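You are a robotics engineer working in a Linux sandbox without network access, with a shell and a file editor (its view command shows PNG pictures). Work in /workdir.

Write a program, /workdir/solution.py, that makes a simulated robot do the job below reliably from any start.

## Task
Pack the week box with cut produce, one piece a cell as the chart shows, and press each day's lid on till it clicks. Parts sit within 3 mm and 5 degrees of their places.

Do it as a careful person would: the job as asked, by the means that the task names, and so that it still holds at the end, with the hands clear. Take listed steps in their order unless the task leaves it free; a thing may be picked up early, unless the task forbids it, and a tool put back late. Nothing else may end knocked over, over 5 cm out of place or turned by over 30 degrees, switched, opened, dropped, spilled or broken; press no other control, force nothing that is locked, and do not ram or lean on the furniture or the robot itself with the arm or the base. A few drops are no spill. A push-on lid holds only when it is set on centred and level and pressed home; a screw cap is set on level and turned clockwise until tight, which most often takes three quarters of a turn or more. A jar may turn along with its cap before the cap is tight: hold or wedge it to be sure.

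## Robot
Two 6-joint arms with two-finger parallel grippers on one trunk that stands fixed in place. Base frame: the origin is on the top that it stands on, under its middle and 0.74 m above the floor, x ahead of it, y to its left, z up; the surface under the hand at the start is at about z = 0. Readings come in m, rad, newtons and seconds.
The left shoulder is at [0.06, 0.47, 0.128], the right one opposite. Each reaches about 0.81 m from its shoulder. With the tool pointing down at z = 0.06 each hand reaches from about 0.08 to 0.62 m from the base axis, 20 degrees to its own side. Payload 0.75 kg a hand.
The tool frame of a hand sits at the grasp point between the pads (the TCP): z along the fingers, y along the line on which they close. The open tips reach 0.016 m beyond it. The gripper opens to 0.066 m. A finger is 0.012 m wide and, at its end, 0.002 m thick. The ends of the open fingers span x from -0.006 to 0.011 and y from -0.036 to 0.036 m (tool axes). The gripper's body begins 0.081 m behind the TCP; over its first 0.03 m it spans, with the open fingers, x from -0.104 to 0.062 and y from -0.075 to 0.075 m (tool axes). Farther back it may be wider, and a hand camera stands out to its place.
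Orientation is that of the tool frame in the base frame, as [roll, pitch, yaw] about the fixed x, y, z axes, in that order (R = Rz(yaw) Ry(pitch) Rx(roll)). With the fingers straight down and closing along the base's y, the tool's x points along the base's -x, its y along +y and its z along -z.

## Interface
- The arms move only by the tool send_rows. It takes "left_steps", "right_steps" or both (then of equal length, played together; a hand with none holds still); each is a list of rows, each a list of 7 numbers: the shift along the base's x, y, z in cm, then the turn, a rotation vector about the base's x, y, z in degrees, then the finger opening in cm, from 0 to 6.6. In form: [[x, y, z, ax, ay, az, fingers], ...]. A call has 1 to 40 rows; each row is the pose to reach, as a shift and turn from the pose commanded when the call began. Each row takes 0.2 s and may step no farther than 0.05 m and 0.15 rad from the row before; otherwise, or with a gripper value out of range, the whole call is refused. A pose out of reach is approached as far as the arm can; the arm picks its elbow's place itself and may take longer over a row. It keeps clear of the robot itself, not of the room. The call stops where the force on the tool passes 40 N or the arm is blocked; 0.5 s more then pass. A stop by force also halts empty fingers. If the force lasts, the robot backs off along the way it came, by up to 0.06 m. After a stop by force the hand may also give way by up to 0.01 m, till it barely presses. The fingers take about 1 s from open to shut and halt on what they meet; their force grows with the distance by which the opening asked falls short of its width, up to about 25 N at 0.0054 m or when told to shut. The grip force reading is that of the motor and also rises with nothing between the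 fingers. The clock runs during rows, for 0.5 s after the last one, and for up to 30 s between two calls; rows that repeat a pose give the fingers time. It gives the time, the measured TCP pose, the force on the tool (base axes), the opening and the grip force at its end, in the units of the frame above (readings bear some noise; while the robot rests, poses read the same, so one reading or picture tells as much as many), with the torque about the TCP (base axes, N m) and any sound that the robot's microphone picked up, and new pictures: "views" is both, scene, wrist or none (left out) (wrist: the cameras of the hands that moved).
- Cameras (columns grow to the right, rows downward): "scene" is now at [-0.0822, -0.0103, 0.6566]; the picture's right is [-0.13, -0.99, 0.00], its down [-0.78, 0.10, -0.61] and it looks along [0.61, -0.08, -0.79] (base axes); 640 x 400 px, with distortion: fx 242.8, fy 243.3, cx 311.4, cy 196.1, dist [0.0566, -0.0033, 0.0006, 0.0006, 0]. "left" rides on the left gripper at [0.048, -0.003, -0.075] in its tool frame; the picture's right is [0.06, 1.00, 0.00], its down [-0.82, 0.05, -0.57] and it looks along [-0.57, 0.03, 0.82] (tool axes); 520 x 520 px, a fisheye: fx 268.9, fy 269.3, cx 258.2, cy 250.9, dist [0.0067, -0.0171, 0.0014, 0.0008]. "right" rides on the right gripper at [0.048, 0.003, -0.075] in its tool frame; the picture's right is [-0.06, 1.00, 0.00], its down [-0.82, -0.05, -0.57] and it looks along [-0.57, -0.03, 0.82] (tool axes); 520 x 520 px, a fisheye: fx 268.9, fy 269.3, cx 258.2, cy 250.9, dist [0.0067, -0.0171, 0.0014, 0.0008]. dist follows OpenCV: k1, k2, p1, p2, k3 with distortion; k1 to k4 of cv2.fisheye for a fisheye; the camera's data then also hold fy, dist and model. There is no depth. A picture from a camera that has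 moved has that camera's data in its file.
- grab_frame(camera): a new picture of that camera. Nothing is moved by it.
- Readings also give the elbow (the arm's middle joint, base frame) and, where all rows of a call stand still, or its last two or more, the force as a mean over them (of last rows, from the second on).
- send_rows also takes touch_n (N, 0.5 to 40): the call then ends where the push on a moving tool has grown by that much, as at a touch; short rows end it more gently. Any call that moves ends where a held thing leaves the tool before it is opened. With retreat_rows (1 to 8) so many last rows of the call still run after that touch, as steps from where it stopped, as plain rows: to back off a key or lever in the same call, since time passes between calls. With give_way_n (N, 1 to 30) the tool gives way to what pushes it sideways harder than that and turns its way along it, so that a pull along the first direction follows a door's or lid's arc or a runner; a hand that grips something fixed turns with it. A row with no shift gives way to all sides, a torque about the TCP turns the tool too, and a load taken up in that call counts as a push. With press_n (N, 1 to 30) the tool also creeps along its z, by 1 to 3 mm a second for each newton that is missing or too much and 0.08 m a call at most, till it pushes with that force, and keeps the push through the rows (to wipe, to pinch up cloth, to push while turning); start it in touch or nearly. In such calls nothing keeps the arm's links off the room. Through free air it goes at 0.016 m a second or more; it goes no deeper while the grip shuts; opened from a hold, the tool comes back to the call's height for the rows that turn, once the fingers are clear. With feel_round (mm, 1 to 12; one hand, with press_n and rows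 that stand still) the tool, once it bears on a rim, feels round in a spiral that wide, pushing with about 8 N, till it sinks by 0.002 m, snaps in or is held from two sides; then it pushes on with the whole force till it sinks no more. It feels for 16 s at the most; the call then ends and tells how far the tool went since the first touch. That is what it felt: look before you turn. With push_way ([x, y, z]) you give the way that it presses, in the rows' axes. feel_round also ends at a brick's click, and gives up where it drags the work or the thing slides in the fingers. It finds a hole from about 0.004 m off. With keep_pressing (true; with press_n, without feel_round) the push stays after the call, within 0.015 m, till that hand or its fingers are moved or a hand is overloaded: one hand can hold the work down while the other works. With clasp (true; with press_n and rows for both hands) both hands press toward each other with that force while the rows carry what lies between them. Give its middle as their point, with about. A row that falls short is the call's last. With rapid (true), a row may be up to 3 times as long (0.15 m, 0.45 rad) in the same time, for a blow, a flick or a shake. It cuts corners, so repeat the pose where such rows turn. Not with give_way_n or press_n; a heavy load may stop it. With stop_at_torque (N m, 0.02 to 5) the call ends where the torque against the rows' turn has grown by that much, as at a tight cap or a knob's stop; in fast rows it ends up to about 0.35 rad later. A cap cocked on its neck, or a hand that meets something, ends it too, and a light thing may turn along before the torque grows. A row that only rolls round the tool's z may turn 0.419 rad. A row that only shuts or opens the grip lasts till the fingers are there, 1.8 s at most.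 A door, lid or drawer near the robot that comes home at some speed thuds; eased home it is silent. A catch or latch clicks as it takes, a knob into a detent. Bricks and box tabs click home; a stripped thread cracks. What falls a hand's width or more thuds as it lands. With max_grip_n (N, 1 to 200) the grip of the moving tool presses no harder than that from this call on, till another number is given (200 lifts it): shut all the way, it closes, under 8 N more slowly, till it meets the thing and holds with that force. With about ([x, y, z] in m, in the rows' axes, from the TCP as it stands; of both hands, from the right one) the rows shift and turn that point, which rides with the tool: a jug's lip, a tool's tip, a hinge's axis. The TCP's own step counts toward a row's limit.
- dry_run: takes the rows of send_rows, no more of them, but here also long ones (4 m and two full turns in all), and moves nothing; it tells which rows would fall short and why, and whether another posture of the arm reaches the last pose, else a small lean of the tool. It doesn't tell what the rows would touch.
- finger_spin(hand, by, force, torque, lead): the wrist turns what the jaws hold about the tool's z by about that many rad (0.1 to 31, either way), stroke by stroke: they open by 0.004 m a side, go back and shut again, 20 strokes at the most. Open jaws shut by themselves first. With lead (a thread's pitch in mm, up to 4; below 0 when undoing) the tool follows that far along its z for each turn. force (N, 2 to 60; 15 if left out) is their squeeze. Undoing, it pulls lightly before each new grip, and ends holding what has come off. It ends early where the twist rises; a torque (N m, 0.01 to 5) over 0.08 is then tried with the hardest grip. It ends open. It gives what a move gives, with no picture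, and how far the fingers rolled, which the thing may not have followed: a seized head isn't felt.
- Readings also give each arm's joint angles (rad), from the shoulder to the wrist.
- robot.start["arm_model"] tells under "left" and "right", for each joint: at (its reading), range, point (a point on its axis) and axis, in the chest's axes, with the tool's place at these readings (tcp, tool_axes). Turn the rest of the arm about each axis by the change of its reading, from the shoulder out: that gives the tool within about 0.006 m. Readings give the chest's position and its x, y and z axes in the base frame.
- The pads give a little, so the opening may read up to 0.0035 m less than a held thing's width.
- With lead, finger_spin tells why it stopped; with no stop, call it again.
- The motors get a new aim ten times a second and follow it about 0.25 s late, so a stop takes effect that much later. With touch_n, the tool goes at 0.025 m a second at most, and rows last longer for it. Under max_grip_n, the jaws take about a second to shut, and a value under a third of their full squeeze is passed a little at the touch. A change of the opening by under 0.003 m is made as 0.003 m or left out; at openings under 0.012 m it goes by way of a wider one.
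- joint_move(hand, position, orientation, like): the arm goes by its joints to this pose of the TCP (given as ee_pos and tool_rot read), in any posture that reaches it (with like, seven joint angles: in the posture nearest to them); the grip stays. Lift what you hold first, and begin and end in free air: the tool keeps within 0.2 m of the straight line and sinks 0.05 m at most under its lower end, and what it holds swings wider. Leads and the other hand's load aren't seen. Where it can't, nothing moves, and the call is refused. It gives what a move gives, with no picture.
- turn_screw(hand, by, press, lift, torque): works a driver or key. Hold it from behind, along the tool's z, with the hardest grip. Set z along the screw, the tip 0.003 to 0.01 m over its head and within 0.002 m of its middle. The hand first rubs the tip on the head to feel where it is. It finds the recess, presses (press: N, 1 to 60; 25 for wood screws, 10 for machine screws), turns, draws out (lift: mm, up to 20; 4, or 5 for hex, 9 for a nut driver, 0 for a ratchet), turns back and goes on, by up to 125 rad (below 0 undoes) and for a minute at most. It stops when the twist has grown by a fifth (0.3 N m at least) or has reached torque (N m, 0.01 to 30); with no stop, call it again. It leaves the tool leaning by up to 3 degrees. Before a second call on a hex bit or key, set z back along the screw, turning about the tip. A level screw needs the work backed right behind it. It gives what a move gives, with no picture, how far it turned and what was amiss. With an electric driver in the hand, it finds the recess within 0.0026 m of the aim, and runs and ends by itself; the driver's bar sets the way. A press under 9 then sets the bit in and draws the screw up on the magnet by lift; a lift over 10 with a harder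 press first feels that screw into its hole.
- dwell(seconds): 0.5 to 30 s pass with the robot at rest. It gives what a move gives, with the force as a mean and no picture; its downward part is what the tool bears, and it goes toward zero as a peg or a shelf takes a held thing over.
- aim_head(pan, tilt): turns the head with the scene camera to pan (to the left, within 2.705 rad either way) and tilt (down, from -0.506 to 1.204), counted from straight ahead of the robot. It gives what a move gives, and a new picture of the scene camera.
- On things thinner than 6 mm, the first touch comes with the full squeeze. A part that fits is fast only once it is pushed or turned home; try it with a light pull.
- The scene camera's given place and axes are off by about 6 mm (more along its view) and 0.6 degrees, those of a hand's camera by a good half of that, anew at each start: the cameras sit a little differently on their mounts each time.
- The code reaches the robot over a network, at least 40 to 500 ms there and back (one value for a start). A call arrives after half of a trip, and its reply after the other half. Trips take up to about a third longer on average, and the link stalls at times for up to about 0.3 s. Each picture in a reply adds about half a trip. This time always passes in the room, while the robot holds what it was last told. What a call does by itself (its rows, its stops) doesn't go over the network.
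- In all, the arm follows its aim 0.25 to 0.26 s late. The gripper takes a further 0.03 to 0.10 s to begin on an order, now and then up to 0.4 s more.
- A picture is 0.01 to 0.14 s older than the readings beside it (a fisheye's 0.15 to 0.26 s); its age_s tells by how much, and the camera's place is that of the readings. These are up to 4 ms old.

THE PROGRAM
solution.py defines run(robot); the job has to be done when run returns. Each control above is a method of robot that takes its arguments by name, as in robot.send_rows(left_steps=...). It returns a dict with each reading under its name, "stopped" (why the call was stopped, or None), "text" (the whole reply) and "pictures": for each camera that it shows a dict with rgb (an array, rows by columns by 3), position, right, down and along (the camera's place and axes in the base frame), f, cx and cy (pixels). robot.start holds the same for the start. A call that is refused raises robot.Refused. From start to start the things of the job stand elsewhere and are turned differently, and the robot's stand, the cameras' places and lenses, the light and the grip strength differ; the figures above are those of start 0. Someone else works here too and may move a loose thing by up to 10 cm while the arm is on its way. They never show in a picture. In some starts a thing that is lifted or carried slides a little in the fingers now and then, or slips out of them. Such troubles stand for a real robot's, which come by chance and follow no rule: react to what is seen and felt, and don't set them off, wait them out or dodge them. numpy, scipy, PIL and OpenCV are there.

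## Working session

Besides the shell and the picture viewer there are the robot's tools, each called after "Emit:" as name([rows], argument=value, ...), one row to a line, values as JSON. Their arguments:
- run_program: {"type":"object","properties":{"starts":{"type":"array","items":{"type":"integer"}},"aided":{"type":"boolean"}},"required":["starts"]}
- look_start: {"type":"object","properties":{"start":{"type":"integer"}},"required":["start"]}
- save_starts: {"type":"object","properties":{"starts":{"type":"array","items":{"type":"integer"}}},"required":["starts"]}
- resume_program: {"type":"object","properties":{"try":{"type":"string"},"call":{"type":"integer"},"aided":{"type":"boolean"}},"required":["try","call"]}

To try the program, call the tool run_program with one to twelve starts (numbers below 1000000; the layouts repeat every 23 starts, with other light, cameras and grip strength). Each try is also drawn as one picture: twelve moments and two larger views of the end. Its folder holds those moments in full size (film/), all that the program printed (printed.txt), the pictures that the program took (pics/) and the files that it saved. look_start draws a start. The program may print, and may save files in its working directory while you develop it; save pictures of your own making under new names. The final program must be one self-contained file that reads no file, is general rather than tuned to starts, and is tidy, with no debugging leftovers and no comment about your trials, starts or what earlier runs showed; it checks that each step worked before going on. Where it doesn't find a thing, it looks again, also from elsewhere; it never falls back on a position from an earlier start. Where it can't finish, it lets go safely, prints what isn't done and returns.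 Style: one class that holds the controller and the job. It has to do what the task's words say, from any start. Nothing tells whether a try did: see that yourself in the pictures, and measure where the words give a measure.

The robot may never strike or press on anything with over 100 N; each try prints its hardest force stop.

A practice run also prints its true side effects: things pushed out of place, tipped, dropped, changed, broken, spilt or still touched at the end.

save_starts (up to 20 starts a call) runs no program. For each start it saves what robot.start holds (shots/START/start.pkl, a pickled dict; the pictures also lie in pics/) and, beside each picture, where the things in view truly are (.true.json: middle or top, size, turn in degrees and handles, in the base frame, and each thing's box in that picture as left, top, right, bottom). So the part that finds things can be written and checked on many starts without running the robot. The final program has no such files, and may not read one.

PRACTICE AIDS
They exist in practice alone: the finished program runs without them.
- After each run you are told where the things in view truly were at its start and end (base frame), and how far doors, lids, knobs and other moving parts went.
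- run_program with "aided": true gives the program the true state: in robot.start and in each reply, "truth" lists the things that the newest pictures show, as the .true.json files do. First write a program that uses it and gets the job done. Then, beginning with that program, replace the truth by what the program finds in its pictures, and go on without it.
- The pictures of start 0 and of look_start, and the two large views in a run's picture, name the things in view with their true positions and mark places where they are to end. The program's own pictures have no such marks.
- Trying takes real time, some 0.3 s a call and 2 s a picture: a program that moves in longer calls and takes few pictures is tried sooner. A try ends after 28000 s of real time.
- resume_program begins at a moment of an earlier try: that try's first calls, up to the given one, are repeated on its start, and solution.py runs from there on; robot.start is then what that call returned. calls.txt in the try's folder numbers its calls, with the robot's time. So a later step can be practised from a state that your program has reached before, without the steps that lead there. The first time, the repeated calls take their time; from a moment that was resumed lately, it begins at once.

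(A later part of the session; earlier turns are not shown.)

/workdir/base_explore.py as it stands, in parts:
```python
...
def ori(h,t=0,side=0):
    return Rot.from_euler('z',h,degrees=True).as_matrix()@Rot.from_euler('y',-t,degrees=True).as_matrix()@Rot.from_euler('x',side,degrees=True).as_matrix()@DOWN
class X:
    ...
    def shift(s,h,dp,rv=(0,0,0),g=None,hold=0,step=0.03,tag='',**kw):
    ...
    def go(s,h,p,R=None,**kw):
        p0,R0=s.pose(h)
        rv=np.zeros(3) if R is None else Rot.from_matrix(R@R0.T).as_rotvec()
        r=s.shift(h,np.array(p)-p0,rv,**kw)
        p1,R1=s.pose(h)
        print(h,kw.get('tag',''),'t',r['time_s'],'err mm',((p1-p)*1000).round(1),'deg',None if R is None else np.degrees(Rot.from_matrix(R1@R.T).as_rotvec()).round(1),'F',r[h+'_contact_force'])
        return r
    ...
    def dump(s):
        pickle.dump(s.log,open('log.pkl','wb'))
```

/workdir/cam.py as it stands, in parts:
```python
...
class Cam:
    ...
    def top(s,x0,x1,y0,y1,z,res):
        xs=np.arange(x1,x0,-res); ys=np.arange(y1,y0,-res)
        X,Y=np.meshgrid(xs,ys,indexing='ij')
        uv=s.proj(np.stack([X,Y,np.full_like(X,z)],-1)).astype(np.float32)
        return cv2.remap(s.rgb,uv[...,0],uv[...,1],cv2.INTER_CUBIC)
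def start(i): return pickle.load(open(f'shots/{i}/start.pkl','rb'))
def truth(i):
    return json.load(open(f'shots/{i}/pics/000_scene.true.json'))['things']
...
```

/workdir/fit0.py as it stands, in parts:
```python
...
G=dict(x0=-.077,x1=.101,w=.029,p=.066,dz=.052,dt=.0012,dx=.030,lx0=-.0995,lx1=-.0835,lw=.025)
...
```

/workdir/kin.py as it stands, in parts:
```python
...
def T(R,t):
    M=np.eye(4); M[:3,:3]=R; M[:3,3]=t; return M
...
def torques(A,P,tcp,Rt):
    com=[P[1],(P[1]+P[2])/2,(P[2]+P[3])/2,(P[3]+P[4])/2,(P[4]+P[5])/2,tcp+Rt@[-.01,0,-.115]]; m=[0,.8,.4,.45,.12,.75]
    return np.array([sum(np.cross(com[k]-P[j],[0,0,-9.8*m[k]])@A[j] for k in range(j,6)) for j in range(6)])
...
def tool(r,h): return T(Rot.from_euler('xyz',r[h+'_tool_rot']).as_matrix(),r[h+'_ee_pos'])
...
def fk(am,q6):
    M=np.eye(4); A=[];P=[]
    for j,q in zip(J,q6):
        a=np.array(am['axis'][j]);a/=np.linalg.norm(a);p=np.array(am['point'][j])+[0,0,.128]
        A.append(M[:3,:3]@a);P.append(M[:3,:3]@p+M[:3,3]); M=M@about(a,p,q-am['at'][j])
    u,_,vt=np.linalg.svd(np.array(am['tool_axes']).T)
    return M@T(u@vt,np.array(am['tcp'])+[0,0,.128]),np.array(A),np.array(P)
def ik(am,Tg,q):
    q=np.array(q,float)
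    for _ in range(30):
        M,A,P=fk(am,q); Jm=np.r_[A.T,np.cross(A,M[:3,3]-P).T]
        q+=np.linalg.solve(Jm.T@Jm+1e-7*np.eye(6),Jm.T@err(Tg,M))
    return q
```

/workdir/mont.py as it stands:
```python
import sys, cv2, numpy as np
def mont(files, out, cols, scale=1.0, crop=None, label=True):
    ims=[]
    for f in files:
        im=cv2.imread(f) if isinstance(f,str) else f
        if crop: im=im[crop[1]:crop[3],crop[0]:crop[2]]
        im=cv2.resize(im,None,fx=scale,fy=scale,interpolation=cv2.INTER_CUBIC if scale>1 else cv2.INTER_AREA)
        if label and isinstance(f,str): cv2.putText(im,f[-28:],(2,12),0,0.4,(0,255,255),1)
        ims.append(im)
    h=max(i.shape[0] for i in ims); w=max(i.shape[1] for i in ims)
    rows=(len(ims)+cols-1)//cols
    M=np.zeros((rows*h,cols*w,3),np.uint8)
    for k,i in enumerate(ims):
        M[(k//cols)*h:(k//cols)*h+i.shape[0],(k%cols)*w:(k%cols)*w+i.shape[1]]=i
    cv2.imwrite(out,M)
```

```bash
cd /workdir; cat > t4.py <<'E'
from kin import *
np.set_printoptions(linewidth=220,suppress=True,precision=2)
L=pickle.load(open('runs/004_start3/log.pkl','rb'))
for h in ('right','left'):
    am=L[0][1]['arm_model'][h]; C=tool(L[0][1],h); qp=np.array(L[0][1][h+'_joint angles'])[J]; qcp=qp
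    print(C); C[:3,:3]=np.diag([-1,1,-1]); C[:3,3]+=[0,0,.0]
    for k,(tag,r) in enumerate(L):
        if 'cmd' not in r or r['cmd'][0]!=h or 'taken' in r: continue
        _,dp,rv=r['cmd']; C=T(Rot.from_rotvec(rv).as_matrix()@C[:3,:3],C[:3,3]+dp)
        q=np.array(r[h+'_joint angles'])[J]; qc=ik(am,C,q); q=ik(am,tool(r,h),q)
        M,A,P=fk(am,q); Jm=np.r_[A.T,np.cross(A,M[:3,3]-P).T]
        print(k,'move',np.degrees(qc-qcp).round(0),'lag',np.degrees(qc-q),'g',torques(A,P,M[:3,3],M[:3,:3])[1:3]); qp=q; qcp=qc
E
python3 t4.py; python3 -c "
from cam import *
for i in range(0,40,3):
    d=start(i); print(d['left_ee_pos'],d['left_tool_rot'],d['right_ee_pos'],d['right_tool_rot'])"
```

```text
[[-1.   -0.   -0.01  0.31]
 [-0.    1.   -0.01 -0.17]
 [ 0.01 -0.01 -1.    0.23]
 [ 0.    0.    0.    1.  ]]
2 move [-31. -48.  40.   0.   7. -31.] lag [ 0.22 -0.76  2.07 -0.   -1.31  0.39] g [1.02 4.05]
4 move [ 30.  50. -39.  -0. -10.  30.] lag [ 0.35 -0.39  0.83 -0.26 -1.1   0.74] g [6.36 4.09]
5 move [  0.   1.  10.  -0. -12.   0.] lag [ 0.22  0.17  0.76 -0.44 -1.23  0.32] g [6.37 4.03]
6 move [-0.  3.  6. -0. -9. -0.] lag [-0.09  0.39  0.57 -0.3  -1.26 -0.06] g [6.5  3.84]
7 move [-0. -3. -6.  0.  9. -0.] lag [-0.32 -1.13 -0.2  -0.12 -0.53 -0.33] g [6.5  3.96]
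8 move [-12. -14.  15.   1.  -3. -12.] lag [-0.33 -0.8   0.42 -0.04 -0.87 -0.27] g [5.02 3.99]
9 move [ 19.  29. -39.  -1.  11.  20.] lag [-0.14  0.19 -0.49 -0.16 -0.29  0.13] g [7.92 4.09]
10 move [  6.  -5.   9.   1.  -3. -24.] lag [ 0.25 -1.44  0.6  -0.25 -1.1   0.43] g [7.55 4.06]
11 move [-14. -11.  15.   1.  -5. -44.] lag [ 0.09 -1.49  1.32  0.14 -1.62  0.28] g [6.47 4.05]
12 move [  0.  -0.   1.  -0.  -1. -30.] lag [ 0.16 -1.34  0.99 -0.02 -1.65 -0.1 ] g [6.41 4.01]
13 move [ -5.  -7.  10.  11. -14.  -9.] lag [ 0.05 -1.18  0.76  0.21 -1.47  0.36] g [5.78 4.08]
14 move [ 10.  14. -21. -21.  28.  15.] lag [ 0.15 -0.06  0.19 -0.64 -1.    0.56] g [7.   3.93]
15 move [-18. -19.  34.   9. -26. -18.] lag [-0.   -1.46  1.31 -0.04 -1.47  0.13] g [5.   3.74]
16 move [ 14.  30. -43.  11.   1.  11.] lag [ 0.51 -0.17 -0.03 -0.05 -1.39  0.77] g [8.3  4.16]
17 move [ 12. -12.  19.  -2.  -9.  12.] lag [ 0.36 -1.42  0.61 -0.01 -1.55  0.78] g [7.21 4.04]
18 move [-18. -12.  16.   6.  -1. -21.] lag [ 0.14 -1.13  1.44  0.54 -1.94 -0.34] g [5.88 3.95]
19 move [ -0.  -4. -21.  -3.  25.   5.] lag [ 0.42 -1.53  1.2  -0.45 -1.83  0.55] g [5.74 4.21]
20 move [  6.   8. -13. -13.  16.  52.] lag [ 0.23 -0.49  0.78 -0.56 -1.27  0.66] g [6.37 4.09]
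21 move [ -6.   8. -10.  12.  13.  42.] lag [-0.02 -0.55  0.84  0.03 -0.92  0.3 ] g [7.05 3.92]
22 move [ 11. -15.  21. -22. -25.   8.] lag [ 0.38 -1.24  1.03 -0.58 -1.03  1.1 ] g [5.88 4.18]
23 move [-10.  13.  -1.  11.  -4.  35.] lag [-0.02 -0.04  0.18  0.01 -1.24  0.3 ] g [6.96 4.  ]
24 move [ 5. -5.  9.  0. -3. 49.] lag [ 0.21 -1.42  1.08  0.09 -1.49  0.58] g [6.45 3.89]
25 move [ -1.  -2.  -8.   3.  10. -61.] lag [ 0.12 -1.11  0.21 -0.02 -0.93  0.02] g [6.37 4.05]
26 move [-0.  0.  0.  0.  0.  0.] lag [ 0.09 -1.08  0.31  0.08 -0.98  0.26] g [6.37 4.05]
27 move [ 0. -0.  0. -0.  0.  0.] lag [ 0.09 -1.06  0.41 -0.22 -1.05  0.33] g [6.36 4.05]
28 move [ 0.  0. -0. -0.  0.  0.] lag [ 0.11 -0.96  0.45 -0.02 -1.04  0.34] g [6.36 4.05]
29 move [-0. -0.  0.  0.  0. -0.] lag [ 0.05 -0.98  0.55  0.06 -1.22  0.27] g [6.36 4.05]
30 move [-33. -30.  33.  -0.  -3. -63.] lag [-0.5  -0.71  1.32 -0.17 -1.37 -0.22] g [3.13 4.11]
31 move [ -6.  12.   6.  -2. -18.  -6.] lag [ 0.06  0.09  0.92 -0.42 -1.64  0.41] g [4.12 3.83]
32 move [ -0.   1.  -0.   1.   0. -90.] lag [ 0.21  0.18  0.39 -0.17 -1.5   0.28] g [4.1  3.74]
33 move [  1.   5.   5.  -1. -10.   1.] lag [ 0.54  0.29  0.89 -0.47 -1.68  0.79] g [4.31 3.46]
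34 move [ 23. -22. -15.  -0.  38.  68.] lag [ 0.63 -0.71  0.22 -0.19 -0.77  0.79] g [2.65 4.1 ]
51 move [ 25.  45. -33.   1. -13. -19.] lag [ 0.3  -0.32  0.45 -0.25 -1.35  0.33] g [7.4  4.07]
53 move [ 1.  1. -2. -1.  2. 91.] lag [ 0.2  -0.14  0.04 -0.26 -0.77  0.43] g [7.46 4.05]
[[-1.    0.   -0.01  0.27]
 [ 0.    1.    0.02  0.09]
 [ 0.01  0.02 -1.    0.28]
 [ 0.    0.    0.    1.  ]]
1 move [-29. -43.  55.   1. -13. -28.] lag [ 0.3  -0.73  1.55  0.19 -1.48  0.61] g [2.57 4.1 ]
35 move [ 16.  34. -29.  -1.  -5.  16.] lag [ 0.06  0.3  -0.11  0.06 -0.94  0.45] g [6.21 4.1 ]
36 move [ -0.   1.  -1.   1.   1. -45.] lag [ 0.04  0.    0.3  -0.17 -1.27  0.08] g [6.32 4.12]
37 move [ -0.  -0.   1.  -0.  -0. -45.] lag [-0.07 -0.39  0.76 -0.03 -1.4  -0.04] g [6.31 4.1 ]
38 move [  0.   2.  16.  -1. -19.   0.] lag [ 0.24  0.09  1.   -0.21 -1.65  0.55] g [6.34 3.94]
39 move [  7.  12. -22.   6.   3.   6.] lag [ 0.43  0.12 -0.31 -0.05 -1.08  0.64] g [7.73 4.16]
40 move [  4.  11. -13.   2.  -3.   3.] lag [ 0.13 -0.29  0.17  0.06 -1.42  0.13] g [8.78 4.24]
41 move [  9.  -8.  12. -11.  -7.  42.] lag [ 0.08 -1.43  0.44 -0.34 -0.93  0.56] g [8.22 4.21]
42 move [ -6. -12.  23.   4.   3. -37.] lag [ 0.18 -1.07  0.64 -0.29 -1.    0.15] g [6.69 3.82]
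43 move [-16.   1.   0.  -1.  -1. -17.] lag [ 0.03  0.37 -0.7  -0.21 -1.21  0.23] g [6.57 3.77]
44 move [-10.  19. -30.  -0.  11.  -9.] lag [ 0.25  0.21 -0.46 -0.05 -0.98  0.36] g [8.5  4.01]
45 move [ 12. -25.   6.  -0.  19.  12.] lag [ 0.06 -1.43  1.   -0.15 -2.    0.25] g [6.44 4.07]
46 move [ 0.  0.  0. -0.  0. -0.] lag [ 0.09 -1.38  1.16 -0.06 -2.14  0.29] g [6.44 4.07]
47 move [ 0. -0.  0.  0. -0.  0.] lag [ 0.05 -1.25  1.1   0.07 -2.01  0.26] g [6.43 4.07]
48 move [ 0.  0. -0.  0.  0. -0.] lag [ 0.03 -1.14  1.14 -0.05 -2.04  0.23] g [6.41 4.07]
49 move [ 0.  0.  0. -0. -0.  0.] lag [ 0.06 -1.2   1.34 -0.01 -2.14  0.15] g [6.42 4.07]
50 move [ -5. -14.  37.  39. -46. -24.] lag [ 0.11 -0.98  1.04  0.81 -1.63 -0.74] g [5.03 4.24]
[0.3454, 0.0692, 0.2287] [3.126, -0.009, 3.134] [0.3564, -0.2171, 0.2301] [-3.131, -0.011, -3.138]
[0.2727, 0.0946, 0.2813] [3.126, -0.009, 3.138] [0.3106, -0.1655, 0.2298] [-3.131, -0.012, -3.137]
[0.3424, 0.0839, 0.2496] [3.128, -0.01, 3.138] [0.315, -0.1579, 0.2297] [-3.129, -0.011, -3.135]
[0.2874, 0.0252, 0.2287] [3.127, -0.007, 3.138] [0.2698, -0.2287, 0.3257] [-3.131, -0.009, -3.14]
[0.3389, 0.0973, 0.2536] [3.129, -0.011, 3.137] [0.3134, -0.1611, 0.2297] [-3.129, -0.01, -3.137]
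[0.3404, 0.0904, 0.2285] [3.128, -0.01, 3.136] [0.3002, -0.1863, 0.2696] [-3.133, -0.009, -3.136]
[0.2783, 0.0747, 0.2745] [3.128, -0.009, 3.136] [0.3031, -0.1806, 0.2618] [-3.135, -0.007, -3.135]
[0.3434, 0.0793, 0.2287] [3.126, -0.009, 3.136] [0.3146, -0.1598, 0.2699] [-3.131, -0.009, -3.136]
[0.3344, 0.111, 0.2288] [3.128, -0.01, 3.136] [0.3105, -0.1668, 0.2299] [-3.129, -0.009, -3.135]
[0.3454, 0.0708, 0.2283] [3.126, -0.011, 3.136] [0.3382, -0.2444, 0.2307] [-3.134, -0.012, -3.136]
[0.3346, 0.1096, 0.2292] [3.129, -0.01, 3.136] [0.4258, -0.3219, 0.2299] [-3.134, -0.012, -3.138]
[0.339, 0.0953, 0.2285] [3.127, -0.009, 3.138] [0.3411, -0.2409, 0.2633] [-3.133, -0.009, -3.136]
[0.3482, 0.0575, 0.2285] [3.128, -0.009, 3.138] [0.3442, -0.2362, 0.2659] [-3.133, -0.01, -3.136]
[0.2782, 0.0747, 0.2763] [3.128, -0.009, 3.136] [0.3196, -0.1499, 0.2636] [-3.131, -0.01, -3.134]
```

```bash
cd /workdir; cat base_explore.py > solution.py; cat >> solution.py <<'E'
def T(R,t):
    M=np.eye(4); M[:3,:3]=R; M[:3,3]=t; return M
def about(a,p,q):
    R=Rot.from_rotvec(a*q).as_matrix(); return T(R,p-R@p)
J=[0,1,3,4,5,6]
def fk(am,q6):
    M=np.eye(4)
    for j,q in zip(J,q6):
        a=np.array(am['axis'][j]);a/=np.linalg.norm(a);p=np.array(am['point'][j])+[0,0,.128]
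        M=M@about(a,p,q-am['at'][j])
    u,_,vt=np.linalg.svd(np.array(am['tool_axes']).T)
    return M@T(u@vt,np.array(am['tcp'])+[0,0,.128])
def run(robot):
    x=X(robot); rng=np.random.default_rng(1)
    try:
        am=robot.start['arm_model']['right']
        x.go('left',[0.25,0.35,0.25],ori(0))
        for p,h,t in (([.33,-.15,.16],0,0),([.3,-.02,.15],90,10)):
            x.go('right',p,ori(h,t),hold=2)
            q=np.array(x.last['right_joint angles'])[J]
            for d in [1.5]+[.2]*3+[-.2]*14+[.2]*14+[-3,1.0,0,.5,.5,.5,0,0,-1.5,-.3,-.3,0]:
                dq=np.radians(d)*np.array([1,1,-1,1,1,1])
                A=fk(am,q);B=fk(am,q+dq); q=q+dq
                x.shift('right',B[:3,3]-A[:3,3],Rot.from_matrix(B[:3,:3]@A[:3,:3].T).as_rotvec(),tag=f'step {d}')
        for k in range(60):
            p=[rng.uniform(.22,.4),rng.uniform(-.35,-.05),rng.uniform(.12,.2)]
            x.go('right',p,ori(rng.uniform(0,90),rng.uniform(0,10)),hold=int(k%2)*3,tag='rand')
    finally:
        for t,r in x.log: r.pop('pictures',None)
        x.dump()
E
```

```text
(no output)
```

Emit:
run_program(starts=[3,8], aided=true)

```text
start 3: the program ran to its end; ended at 211 s after 151 calls; force stops 0; side effects: none; picture: runs/005_start3/film.png
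truly, at the start (base frame, m): week box middle [0.329, -0.162, 0.03], turned -89.0 degrees; kale floret middle [0.5, 0.261, 0.023], turned -84.0 degrees; cucumber round middle [0.435, 0.26, 0.024], turned -67.0 degrees; apple wedge middle [0.243, 0.256, 0.018], turned -66.0 degrees; carrot stub middle [0.372, 0.256, 0.019], turned -88.0 degrees; apple wedge middle [0.245, 0.183, 0.018], turned -107.0 degrees; pineapple cube middle [0.309, 0.254, 0.025], turned -88.0 degrees; pineapple cube middle [0.31, 0.183, 0.025], turned -65.0 degrees; kale floret middle [0.502, 0.19, 0.023], turned -90.0 degrees; cucumber round middle [0.438, 0.188, 0.024], turned -102.0 degrees; apple wedge middle [0.249, 0.111, 0.018], turned -107.0 degrees; carrot stub middle [0.373, 0.186, 0.019], turned -110.0 degrees; kale floret middle [0.503, 0.116, 0.023], turned -106.0 degrees; cucumber round middle [0.438, 0.115, 0.024], turned -69.0 degrees; pineapple cube middle [0.309, 0.115, 0.025], turned -104.0 degrees; carrot stub middle [0.375, 0.116, 0.019], turned -69.0 degrees
truly, at the end (base frame, m): week box middle [0.329, -0.162, 0.03], turned -89.0 degrees; kale floret middle [0.5, 0.261, 0.023], turned -84.0 degrees; cucumber round middle [0.435, 0.26, 0.024], turned -67.0 degrees; apple wedge middle [0.243, 0.256, 0.018], turned -66.0 degrees; carrot stub middle [0.372, 0.256, 0.019], turned -88.0 degrees; apple wedge middle [0.245, 0.183, 0.018], turned -107.0 degrees; pineapple cube middle [0.309, 0.254, 0.025], turned -88.0 degrees; pineapple cube middle [0.31, 0.183, 0.025], turned -65.0 degrees; kale floret middle [0.502, 0.19, 0.023], turned -90.0 degrees; cucumber round middle [0.438, 0.188, 0.024], turned -102.0 degrees; apple wedge middle [0.249, 0.111, 0.018], turned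 -107.0 degrees; carrot stub middle [0.373, 0.186, 0.019], turned -110.0 degrees; kale floret middle [0.503, 0.116, 0.023], turned -106.0 degrees; cucumber round middle [0.438, 0.115, 0.024], turned -69.0 degrees; pineapple cube middle [0.309, 0.115, 0.025], turned -104.0 degrees; carrot stub middle [0.375, 0.116, 0.019], turned -69.0 degrees
, -2.2]
right rand t 142.5 err mm [-0.6 -2.1  0.5] deg [ 0.2  0.9 -0.2] F [-6.2, -5.0, -0.8]
right rand t 145.4 err mm [ 3.2  3.8 -1.1] deg [-1.1  0.4  0.8] F [6.7, 4.7, 1.2]
right rand t 147.8 err mm [ 0.2 -5.   1.8] deg [ 0.5 -0.5 -0.5] F [-4.2, -7.8, -2.6]
right rand t 150.4 err mm [-0.1  3.5  0.8] deg [-0.3  0.2  0.3] F [4.9, 5.5, 2.1]
right rand t 151.6 err mm [-0.9 -2.9 -0.5] deg [ 0.4 -0.2 -0.4] F [-5.4, -3.7, -3.0]
right rand t 154.4 err mm [ 3.1  3.1 -1.8] deg [0.4 1.1 0.1] F [6.2, 3.1, 0.5]
right rand t 156.0 err mm [-5.  -2.6 -1.9] deg [-0.2 -0.1  0.5] F [-4.9, -4.7, -2.0]
right rand t 158.5 err mm [1.9 1.3 0.1] deg [-0.5 -0.3 -0.3] F [-4.7, -7.5, -2.3]
right rand t 160.1 err mm [ 1.8  3.2 -4.4] deg [-0.1  0.4 -0.3] F [7.6, 7.3, -0.3]
right rand t 163.1 err mm [-0.6 -0.6  6.2] deg [-1.5 -0.3  0.3] F [5.9, 5.6, 1.6]
right rand t 165.0 err mm [-2.6 -3.9 -5.5] deg [ 0.   1.6 -0.3] F [0.8, 1.4, -2.9]
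right rand t 166.8 err mm [-0.2 -0.6  6.9] deg [ 1.4 -0.5 -0.2] F [-5.1, -5.5, -3.4]
right rand t 168.6 err mm [-1.2 -1.   2.2] deg [-0.4 -0.2  0.3] F [-3.1, -7.8, -1.6]
right rand t 171.7 err mm [ 2.5  2.  -2.9] deg [0.  0.7 0.3] F [6.6, 1.8, -0.2]
right rand t 174.3 err mm [-2.6 -1.8  0.4] deg [-0.5 -0.9  0. ] F [-4.1, -7.4, -1.5]
right rand t 177.0 err mm [ 3.7  4.2 -1.2] deg [-0.7  0.1  0.1] F [6.6, 4.8, -0.6]
right rand t 180.0 err mm [ 0.7 -0.7 -2.7] deg [-0.1  1.7 -0.6] F [3.1, 3.5, -3.2]
right rand t 182.2 err mm [-5.8 -0.6  3.2] deg [ 0.7 -0.   0.5] F [-6.1, -7.2, -4.1]
right rand t 183.9 err mm [6.3 2.1 5.7] deg [-0.8 -0.1  0.3] F [4.5, 5.4, 0.4]
right rand t 185.5 err mm [-1.1 -2.7 -2.5] deg [ 0.  -0.1 -0.3] F [4.1, 4.5, 1.4]
right rand t 186.8 err mm [-2.1  1.5 -2.6] deg [1.2 0.1 0. ] F [-4.5, -3.4, -2.5]
right rand t 189.4 err mm [ 0.7 -0.5  1.9] deg [-1.3  0.5 -0. ] F [6.0, 3.4, 1.6]
right rand t 191.8 err mm [-3.4 -5.  -2.6] deg [-0.6 -0.5  0.3] F [-3.7, -7.1, -1.9]
right rand t 195.0 err mm [4.4 6.1 2.9] deg [ 0.6  1.2 -0.3] F [4.7, 4.1, 2.7]
right rand t 196.6 err mm [-2.5 -4.8 -0.2] deg [-0.4  0.3 -0.2] F [-2.6, -2.8, -0.3]
right rand t 199.7 err mm [ 2.5  0.5 -1.8] deg [-1.4 -0.6  0.3] F [-3.7, -7.5, -3.5]
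right rand t 202.1 err mm [ 1.3  3.2 -0.1] deg [ 0.6  0.9 -0.3] F [6.5, 3.8, 0.6]
right rand t 204.8 err mm [-0.9 -1.9 -2.1] deg [-0.2  0.   0.1] F [-6.2, -7.2, -4.1]
right rand t 207.2 err mm [-0.4  4.4  4.1] deg [ 0.3  0.5 -0.1] F [5.2, 2.2, 2.1]
right rand t 210.8 err mm [-2.2 -4.3 -2. ] deg [-0.9  0.1  0.5] F [-7.1, -4.7, -2.6]

start 8: the program ran to its end; ended at 219 s after 151 calls; force stops 0; side effects: none; picture: runs/005_start8/film.png
truly, at the start (base frame, m): week box middle [0.295, -0.142, 0.03], turned -92.0 degrees; kale floret middle [0.479, 0.258, 0.023], turned -81.0 degrees; cucumber round middle [0.413, 0.254, 0.024], turned -65.0 degrees; apple wedge middle [0.222, 0.242, 0.018], turned -64.0 degrees; carrot stub middle [0.351, 0.248, 0.019], turned -86.0 degrees; apple wedge middle [0.227, 0.168, 0.018], turned -104.0 degrees; pineapple cube middle [0.288, 0.243, 0.025], turned -86.0 degrees; pineapple cube middle [0.292, 0.172, 0.025], turned -62.0 degrees; kale floret middle [0.483, 0.187, 0.023], turned -87.0 degrees; cucumber round middle [0.42, 0.182, 0.024], turned -100.0 degrees; apple wedge middle [0.234, 0.097, 0.018], turned -105.0 degrees; carrot stub middle [0.355, 0.177, 0.019], turned -107.0 degrees; kale floret middle [0.488, 0.113, 0.023], turned -104.0 degrees; cucumber round middle [0.423, 0.11, 0.024], turned -66.0 degrees; pineapple cube middle [0.294, 0.103, 0.025], turned -101.0 degrees; carrot stub middle [0.36, 0.107, 0.019], turned -66.0 degrees
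truly, at the end (base frame, m): week box middle [0.295, -0.142, 0.03], turned -92.0 degrees; kale floret middle [0.479, 0.258, 0.023], turned -81.0 degrees; cucumber round middle [0.413, 0.254, 0.024], turned -65.0 degrees; apple wedge middle [0.222, 0.242, 0.018], turned -64.0 degrees; carrot stub middle [0.351, 0.248, 0.019], turned -86.0 degrees; apple wedge middle [0.227, 0.168, 0.018], turned -104.0 degrees; pineapple cube middle [0.288, 0.243, 0.025], turned -86.0 degrees; pineapple cube middle [0.292, 0.172, 0.025], turned -62.0 degrees; kale floret middle [0.483, 0.187, 0.023], turned -87.0 degrees; cucumber round middle [0.42, 0.182, 0.024], turned -100.0 degrees; apple wedge middle [0.234, 0.097, 0.018], turned -105.0 degrees; carrot stub middle [0.355, 0.177, 0.019], turned -107.0 degrees; kale floret middle [0.488, 0.113, 0.023], turned -104.0 degrees; cucumber round middle [0.423, 0.11, 0.024], turned -66.0 degrees; pineapple cube middle [0.294, 0.103, 0.025], turned -101.0 degrees; carrot stub middle [0.36, 0.107, 0.019], turned -66.0 degrees
] F [-7.3, -2.5, -3.9]
right rand t 149.2 err mm [-0.9 -2.7 -0.1] deg [-0.1  1.1 -0.2] F [-7.2, -4.5, -1.2]
right rand t 152.2 err mm [ 2.2  5.8 -0.5] deg [-0.8 -0.3  0.5] F [6.4, 4.3, 1.7]
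right rand t 154.4 err mm [ 1.3 -4.7 -1.5] deg [ 0.1 -0.3 -0.5] F [-5.1, -8.4, -3.5]
right rand t 157.1 err mm [-0.   4.4  2.5] deg [-0.3 -0.3  0.4] F [4.3, 6.7, 1.9]
right rand t 158.3 err mm [-2.9 -4.9  0.2] deg [ 0.3 -0.1 -0.5] F [-5.3, -3.9, -3.1]
right rand t 161.1 err mm [4.4 5.  1.2] deg [0.2 0.9 0.2] F [6.7, 2.9, 0.5]
right rand t 162.7 err mm [-3.8 -3.5 -1. ] deg [-0.1  0.2  0.1] F [-5.7, -5.0, -2.5]
right rand t 165.4 err mm [-0.1 -1.6 -1.4] deg [-0.5 -0.2  0.2] F [-4.3, -8.3, -2.0]
right rand t 167.0 err mm [ 2.   3.7 -8.7] deg [-0.4  0.5 -0.7] F [3.6, 2.8, -1.6]
right rand t 170.0 err mm [2.3 1.1 8.2] deg [-1.4 -1.   0.1] F [5.8, 5.5, 0.5]
right rand t 172.0 err mm [-3.9 -3.7 -4.4] deg [-0.3  1.7  0.2] F [0.2, 0.3, -3.2]
right rand t 173.9 err mm [-0.6 -0.   5.2] deg [ 1.3 -0.5 -0.1] F [-6.6, -6.2, -3.0]
right rand t 175.7 err mm [-0.7  0.4  1. ] deg [-0.3 -0.3  0.5] F [-3.1, -8.1, -2.8]
right rand t 178.9 err mm [ 2.3  2.1 -0.7] deg [ 0.1  0.6 -0.2] F [6.7, 3.5, 1.2]
right rand t 181.5 err mm [-1.4 -2.8 -1.5] deg [-0.6 -0.8  0. ] F [-4.0, -9.3, -2.3]
right rand t 184.4 err mm [-0.4  3.6  0.3] deg [-0.7  0.  -0.2] F [6.9, 6.0, 0.9]
right rand t 187.6 err mm [ 1.9 -4.  -2.9] deg [-0.3  2.  -0.3] F [-0.7, -0.3, -4.9]
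right rand t 189.8 err mm [-1.8  0.8  2.6] deg [ 0.8 -0.3  0.5] F [-6.7, -7.7, -3.5]
right rand t 191.7 err mm [3.5 2.8 4.5] deg [-0.5 -0.2  0.1] F [4.8, 4.4, 1.6]
right rand t 193.3 err mm [-1.7  0.2 -0.4] deg [-0.1 -0.   0.1] F [5.1, 5.1, 1.1]
right rand t 194.7 err mm [-2.4 -2.2 -2. ] deg [ 0.6  0.  -0.4] F [-5.1, -2.3, -3.4]
right rand t 197.3 err mm [2.6 1.8 1.7] deg [-0.6  0.3  0.2] F [7.0, 3.1, 0.7]
right rand t 199.7 err mm [-1.7 -4.  -3.4] deg [-0.9 -0.1  0.3] F [-4.0, -8.1, -2.4]
right rand t 203.0 err mm [3.5 5.2 3.7] deg [ 0.8  0.9 -0.4] F [3.7, 4.4, 2.0]
right rand t 204.4 err mm [-3.  -5.6 -2.5] deg [-0.5  0.6 -0.1] F [-2.9, -4.4, -2.3]
right rand t 207.6 err mm [0.4 2.7 0.3] deg [-1.5 -0.9  0.4] F [-3.8, -8.8, -3.1]
right rand t 210.0 err mm [3.3 1.7 0.1] deg [ 0.4  1.2 -0.4] F [6.3, 4.0, 0.7]
right rand t 212.9 err mm [-4.1 -1.2 -1.3] deg [0.  0.2 0.2] F [-7.1, -7.8, -4.0]
right rand t 215.3 err mm [1.9 3.2 3.6] deg [0.4 0.1 0.1] F [5.0, 2.6, 2.1]
right rand t 218.9 err mm [-2.5 -3.3 -3.5] deg [-0.9  0.2  0.1] F [-7.8, -4.6, -3.2]
```

```bash
cd /workdir; python3 -c "import matplotlib; print(matplotlib.__version__)"; cat > t5.py <<'E'
from kin import *
np.set_printoptions(linewidth=220,suppress=True,precision=2)
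def plot(series,W=900,H=220,yr=None):
    im=np.full((H,W,3),255,np.uint8); lo=min(s.min() for s in series); hi=max(s.max() for s in series)
    for s,col in zip(series,[(255,0,0),(0,0,255),(0,150,0)]):
        P=np.int32(np.c_[np.linspace(5,W-5,len(s)),H-8-(s-lo)/(hi-lo)*(H-16)]); cv2.polylines(im,[P],False,col,1,cv2.LINE_AA)
        for p in P: cv2.circle(im,tuple(p),2,col,-1)
    cv2.putText(im,'%.2f..%.2f'%(lo,hi),(5,15),0,.5,(0,0,0)); return im
cols=[]
for s in (3,8):
    L=pickle.load(open(f'runs/005_start{s}/log.pkl','rb')); h='right'
    am=L[0][1]['arm_model'][h]; C=tool(L[0][1],h); C[:3,:3]=np.diag([-1,1,-1]); Q=[];QC=[];tags=[];G=[]
    for k,(tag,r) in enumerate(L):
        if 'cmd' not in r or r['cmd'][0]!=h: continue
        _,dp,rv=r['cmd']; C=T(Rot.from_rotvec(rv).as_matrix()@C[:3,:3],C[:3,3]+dp)
        q=np.array(r[h+'_joint angles'])[J]; QC.append(ik(am,C,q)); Q.append(ik(am,tool(r,h),q)); tags.append(tag)
        M,A,P=fk(am,q); G.append(torques(A,P,M[:3,3],M[:3,:3]))
    Q=np.degrees(Q);QC=np.degrees(QC);G=np.array(G)
    ims=[]
    for j in range(6):
        a=np.r_[Q[:45,j]-Q[0,j],Q[45:90,j]-Q[45,j]]; b=np.r_[QC[:45,j]-Q[0,j],QC[45:90,j]-Q[45,j]]; ims.append(plot([b,a]))
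        mv=np.diff(QC[90:,j]); lag=(QC-Q)[91:,j]; ok=abs(mv)>3; hold=(np.arange(len(mv))+1)%2
        X=np.c_[np.ones(len(mv)),np.sign(mv),G[91:,j]-G[91:,j].mean(),np.sign(mv)*hold,np.sign(mv)*(G[91:,j]-G[91:,j].mean()),mv/20][ok]; c=np.linalg.lstsq(X,lag[ok],rcond=None)[0]
        print(s,j,ok.sum(),c,(lag[ok]-X@c).std().round(2))
    cols.append(np.vstack(ims))
cv2.imwrite('v/a.png',np.hstack(cols))
E
python3 t5.py
```

```text
3 0 53 [ 0.19  0.16  0.    0.04  0.   -0.13] 0.22
3 1 56 [-0.42  0.48 -0.2  -0.07  0.12  0.18] 0.28
3 2 57 [ 0.43  0.39  0.57 -0.1  -0.73  0.18] 0.32
3 3 35 [-0.32  0.21 -0.78 -0.06 -0.76 -0.11] 0.15
3 4 40 [-1.28  0.1  -1.53 -0.07  1.6   0.58] 0.29
3 5 54 [ 0.54  0.22 27.09 -0.07 16.28  0.05] 0.29
8 0 53 [ 0.11  0.13  0.    0.03  0.   -0.09] 0.21
8 1 56 [-0.32  0.46 -0.16  0.03  0.08  0.1 ] 0.2
8 2 57 [ 0.26  0.35 -0.05  0.    0.15  0.12] 0.25
8 3 34 [-0.1   0.14  0.26  0.02 -0.64  0.09] 0.16
8 4 39 [-0.96  0.09  0.56  0.    0.74  0.33] 0.22
8 5 54 [  0.48   0.11 146.81  -0.08 104.73   0.1 ] 0.23Traceback (most recent call last):
  File "<string>", line 1, in <module>
    import matplotlib; print(matplotlib.__version__)
    ^^^^^^^^^^^^^^^^^
ModuleNotFoundError: No module named 'matplotlib'
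```

View /workdir/v/a.png

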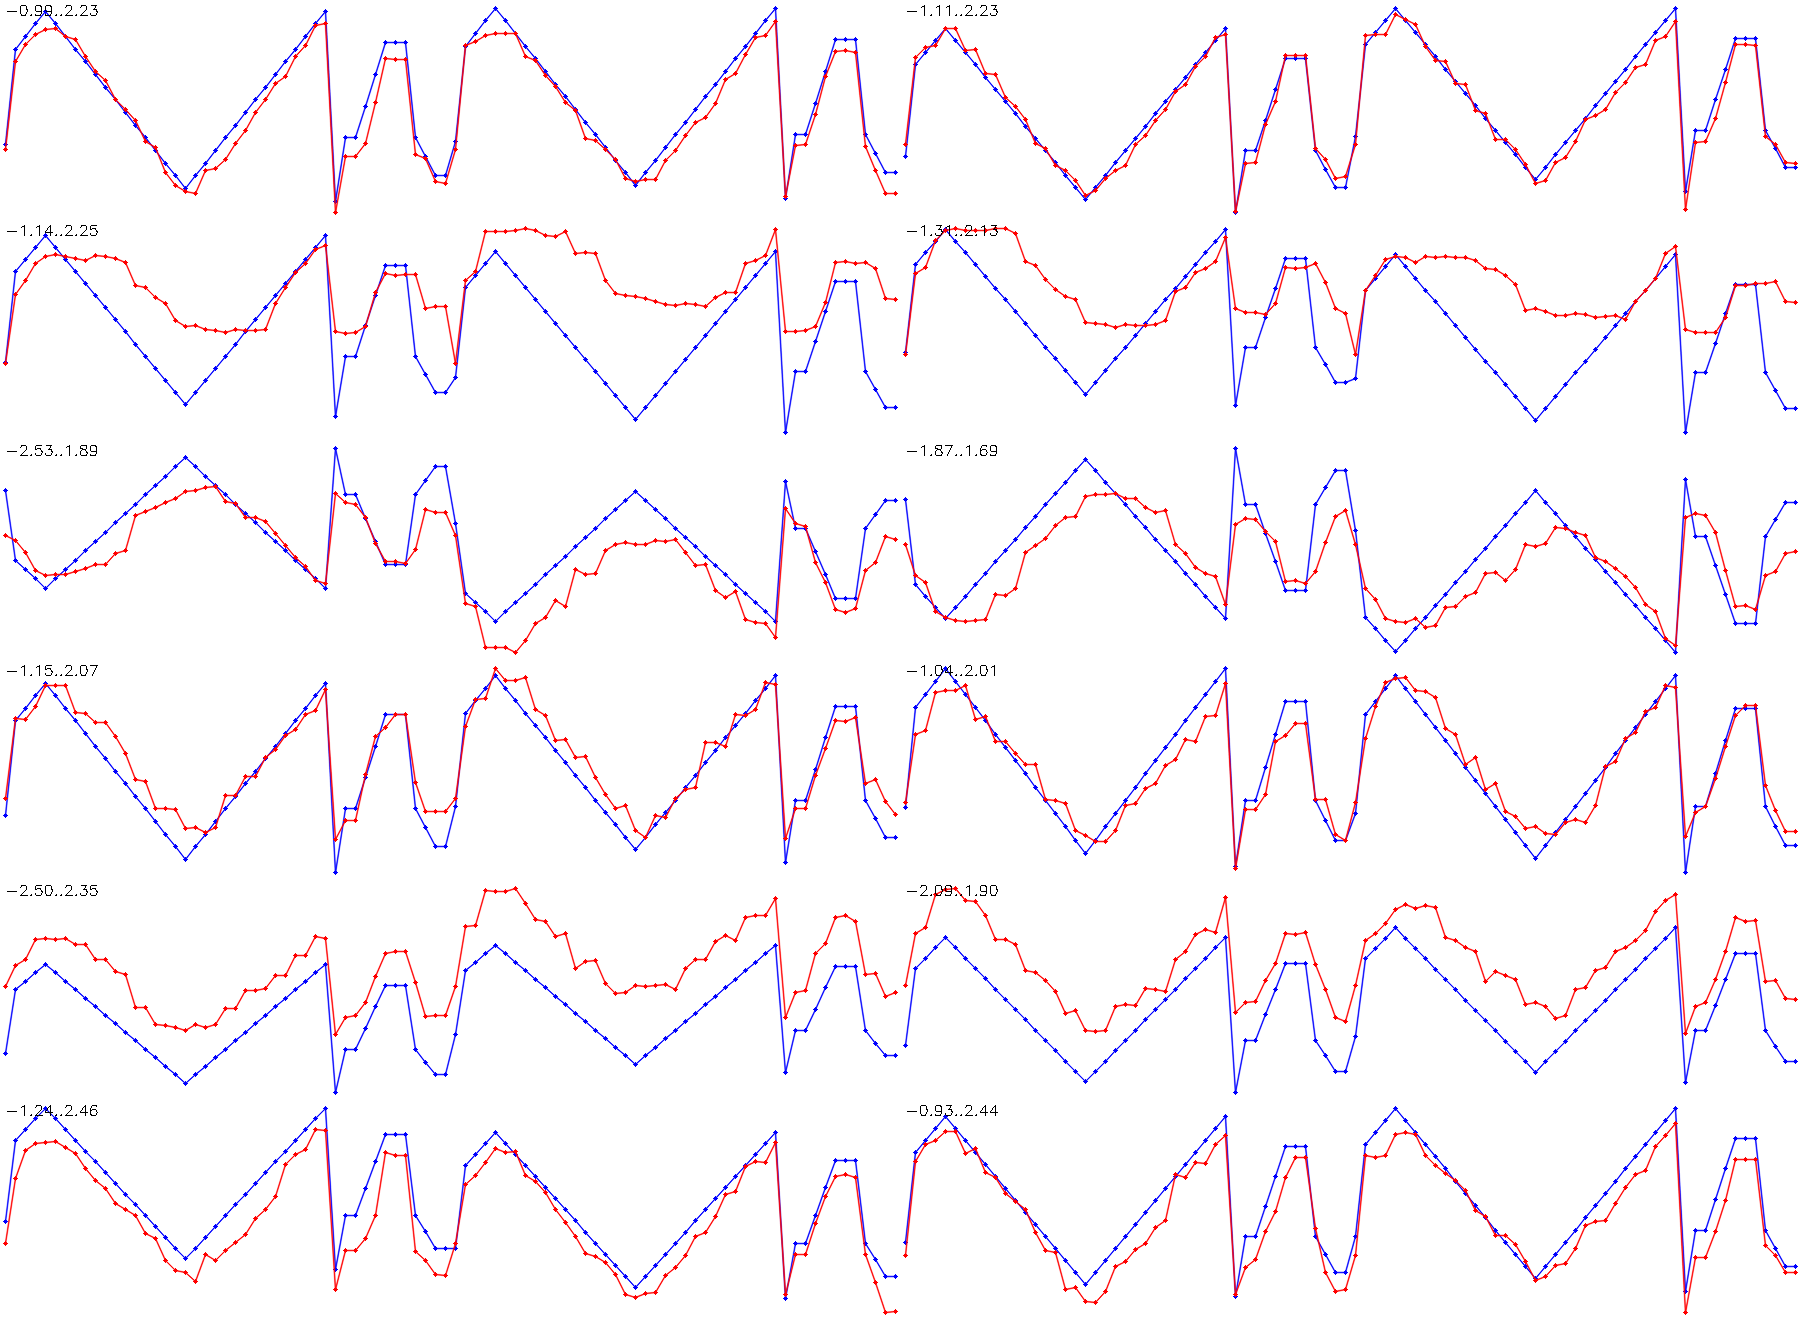

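```bash
cd /workdir; python3 -c "
from cam import *
from mont import *
ims=[]
for i in range(40):
    d=start(i); T=truth(i)[1:]; c=Cam(d['pictures']['left'])
    x,y=np.mean([t['centre'][:2] for t in T],0)
    ims.append(c.top(x-.19,x+.19,y-.135,y+.135,0.025,0.0011)[...,::-1].copy())
mont(ims,'v/a.png',8)
S={}
for i in range(40):
    for t in truth(i): S.setdefault(t['name'],set()).add(tuple(t['size']+t['foot_top_z']))
print(S)
"; pip list 2>/dev/null | head -40
```

```text
{'week box': {(0.332, 0.212, 0.06, 0.0, 0.06)}, 'kale floret': {(0.048, 0.037, 0.038, 0.004, 0.042)}, 'cucumber round': {(0.044, 0.043, 0.039, 0.004, 0.043)}, 'apple wedge': {(0.053, 0.041, 0.028, 0.004, 0.032)}, 'carrot stub': {(0.046, 0.033, 0.03, 0.004, 0.034)}, 'pineapple cube': {(0.037, 0.043, 0.041, 0.004, 0.045)}}
```

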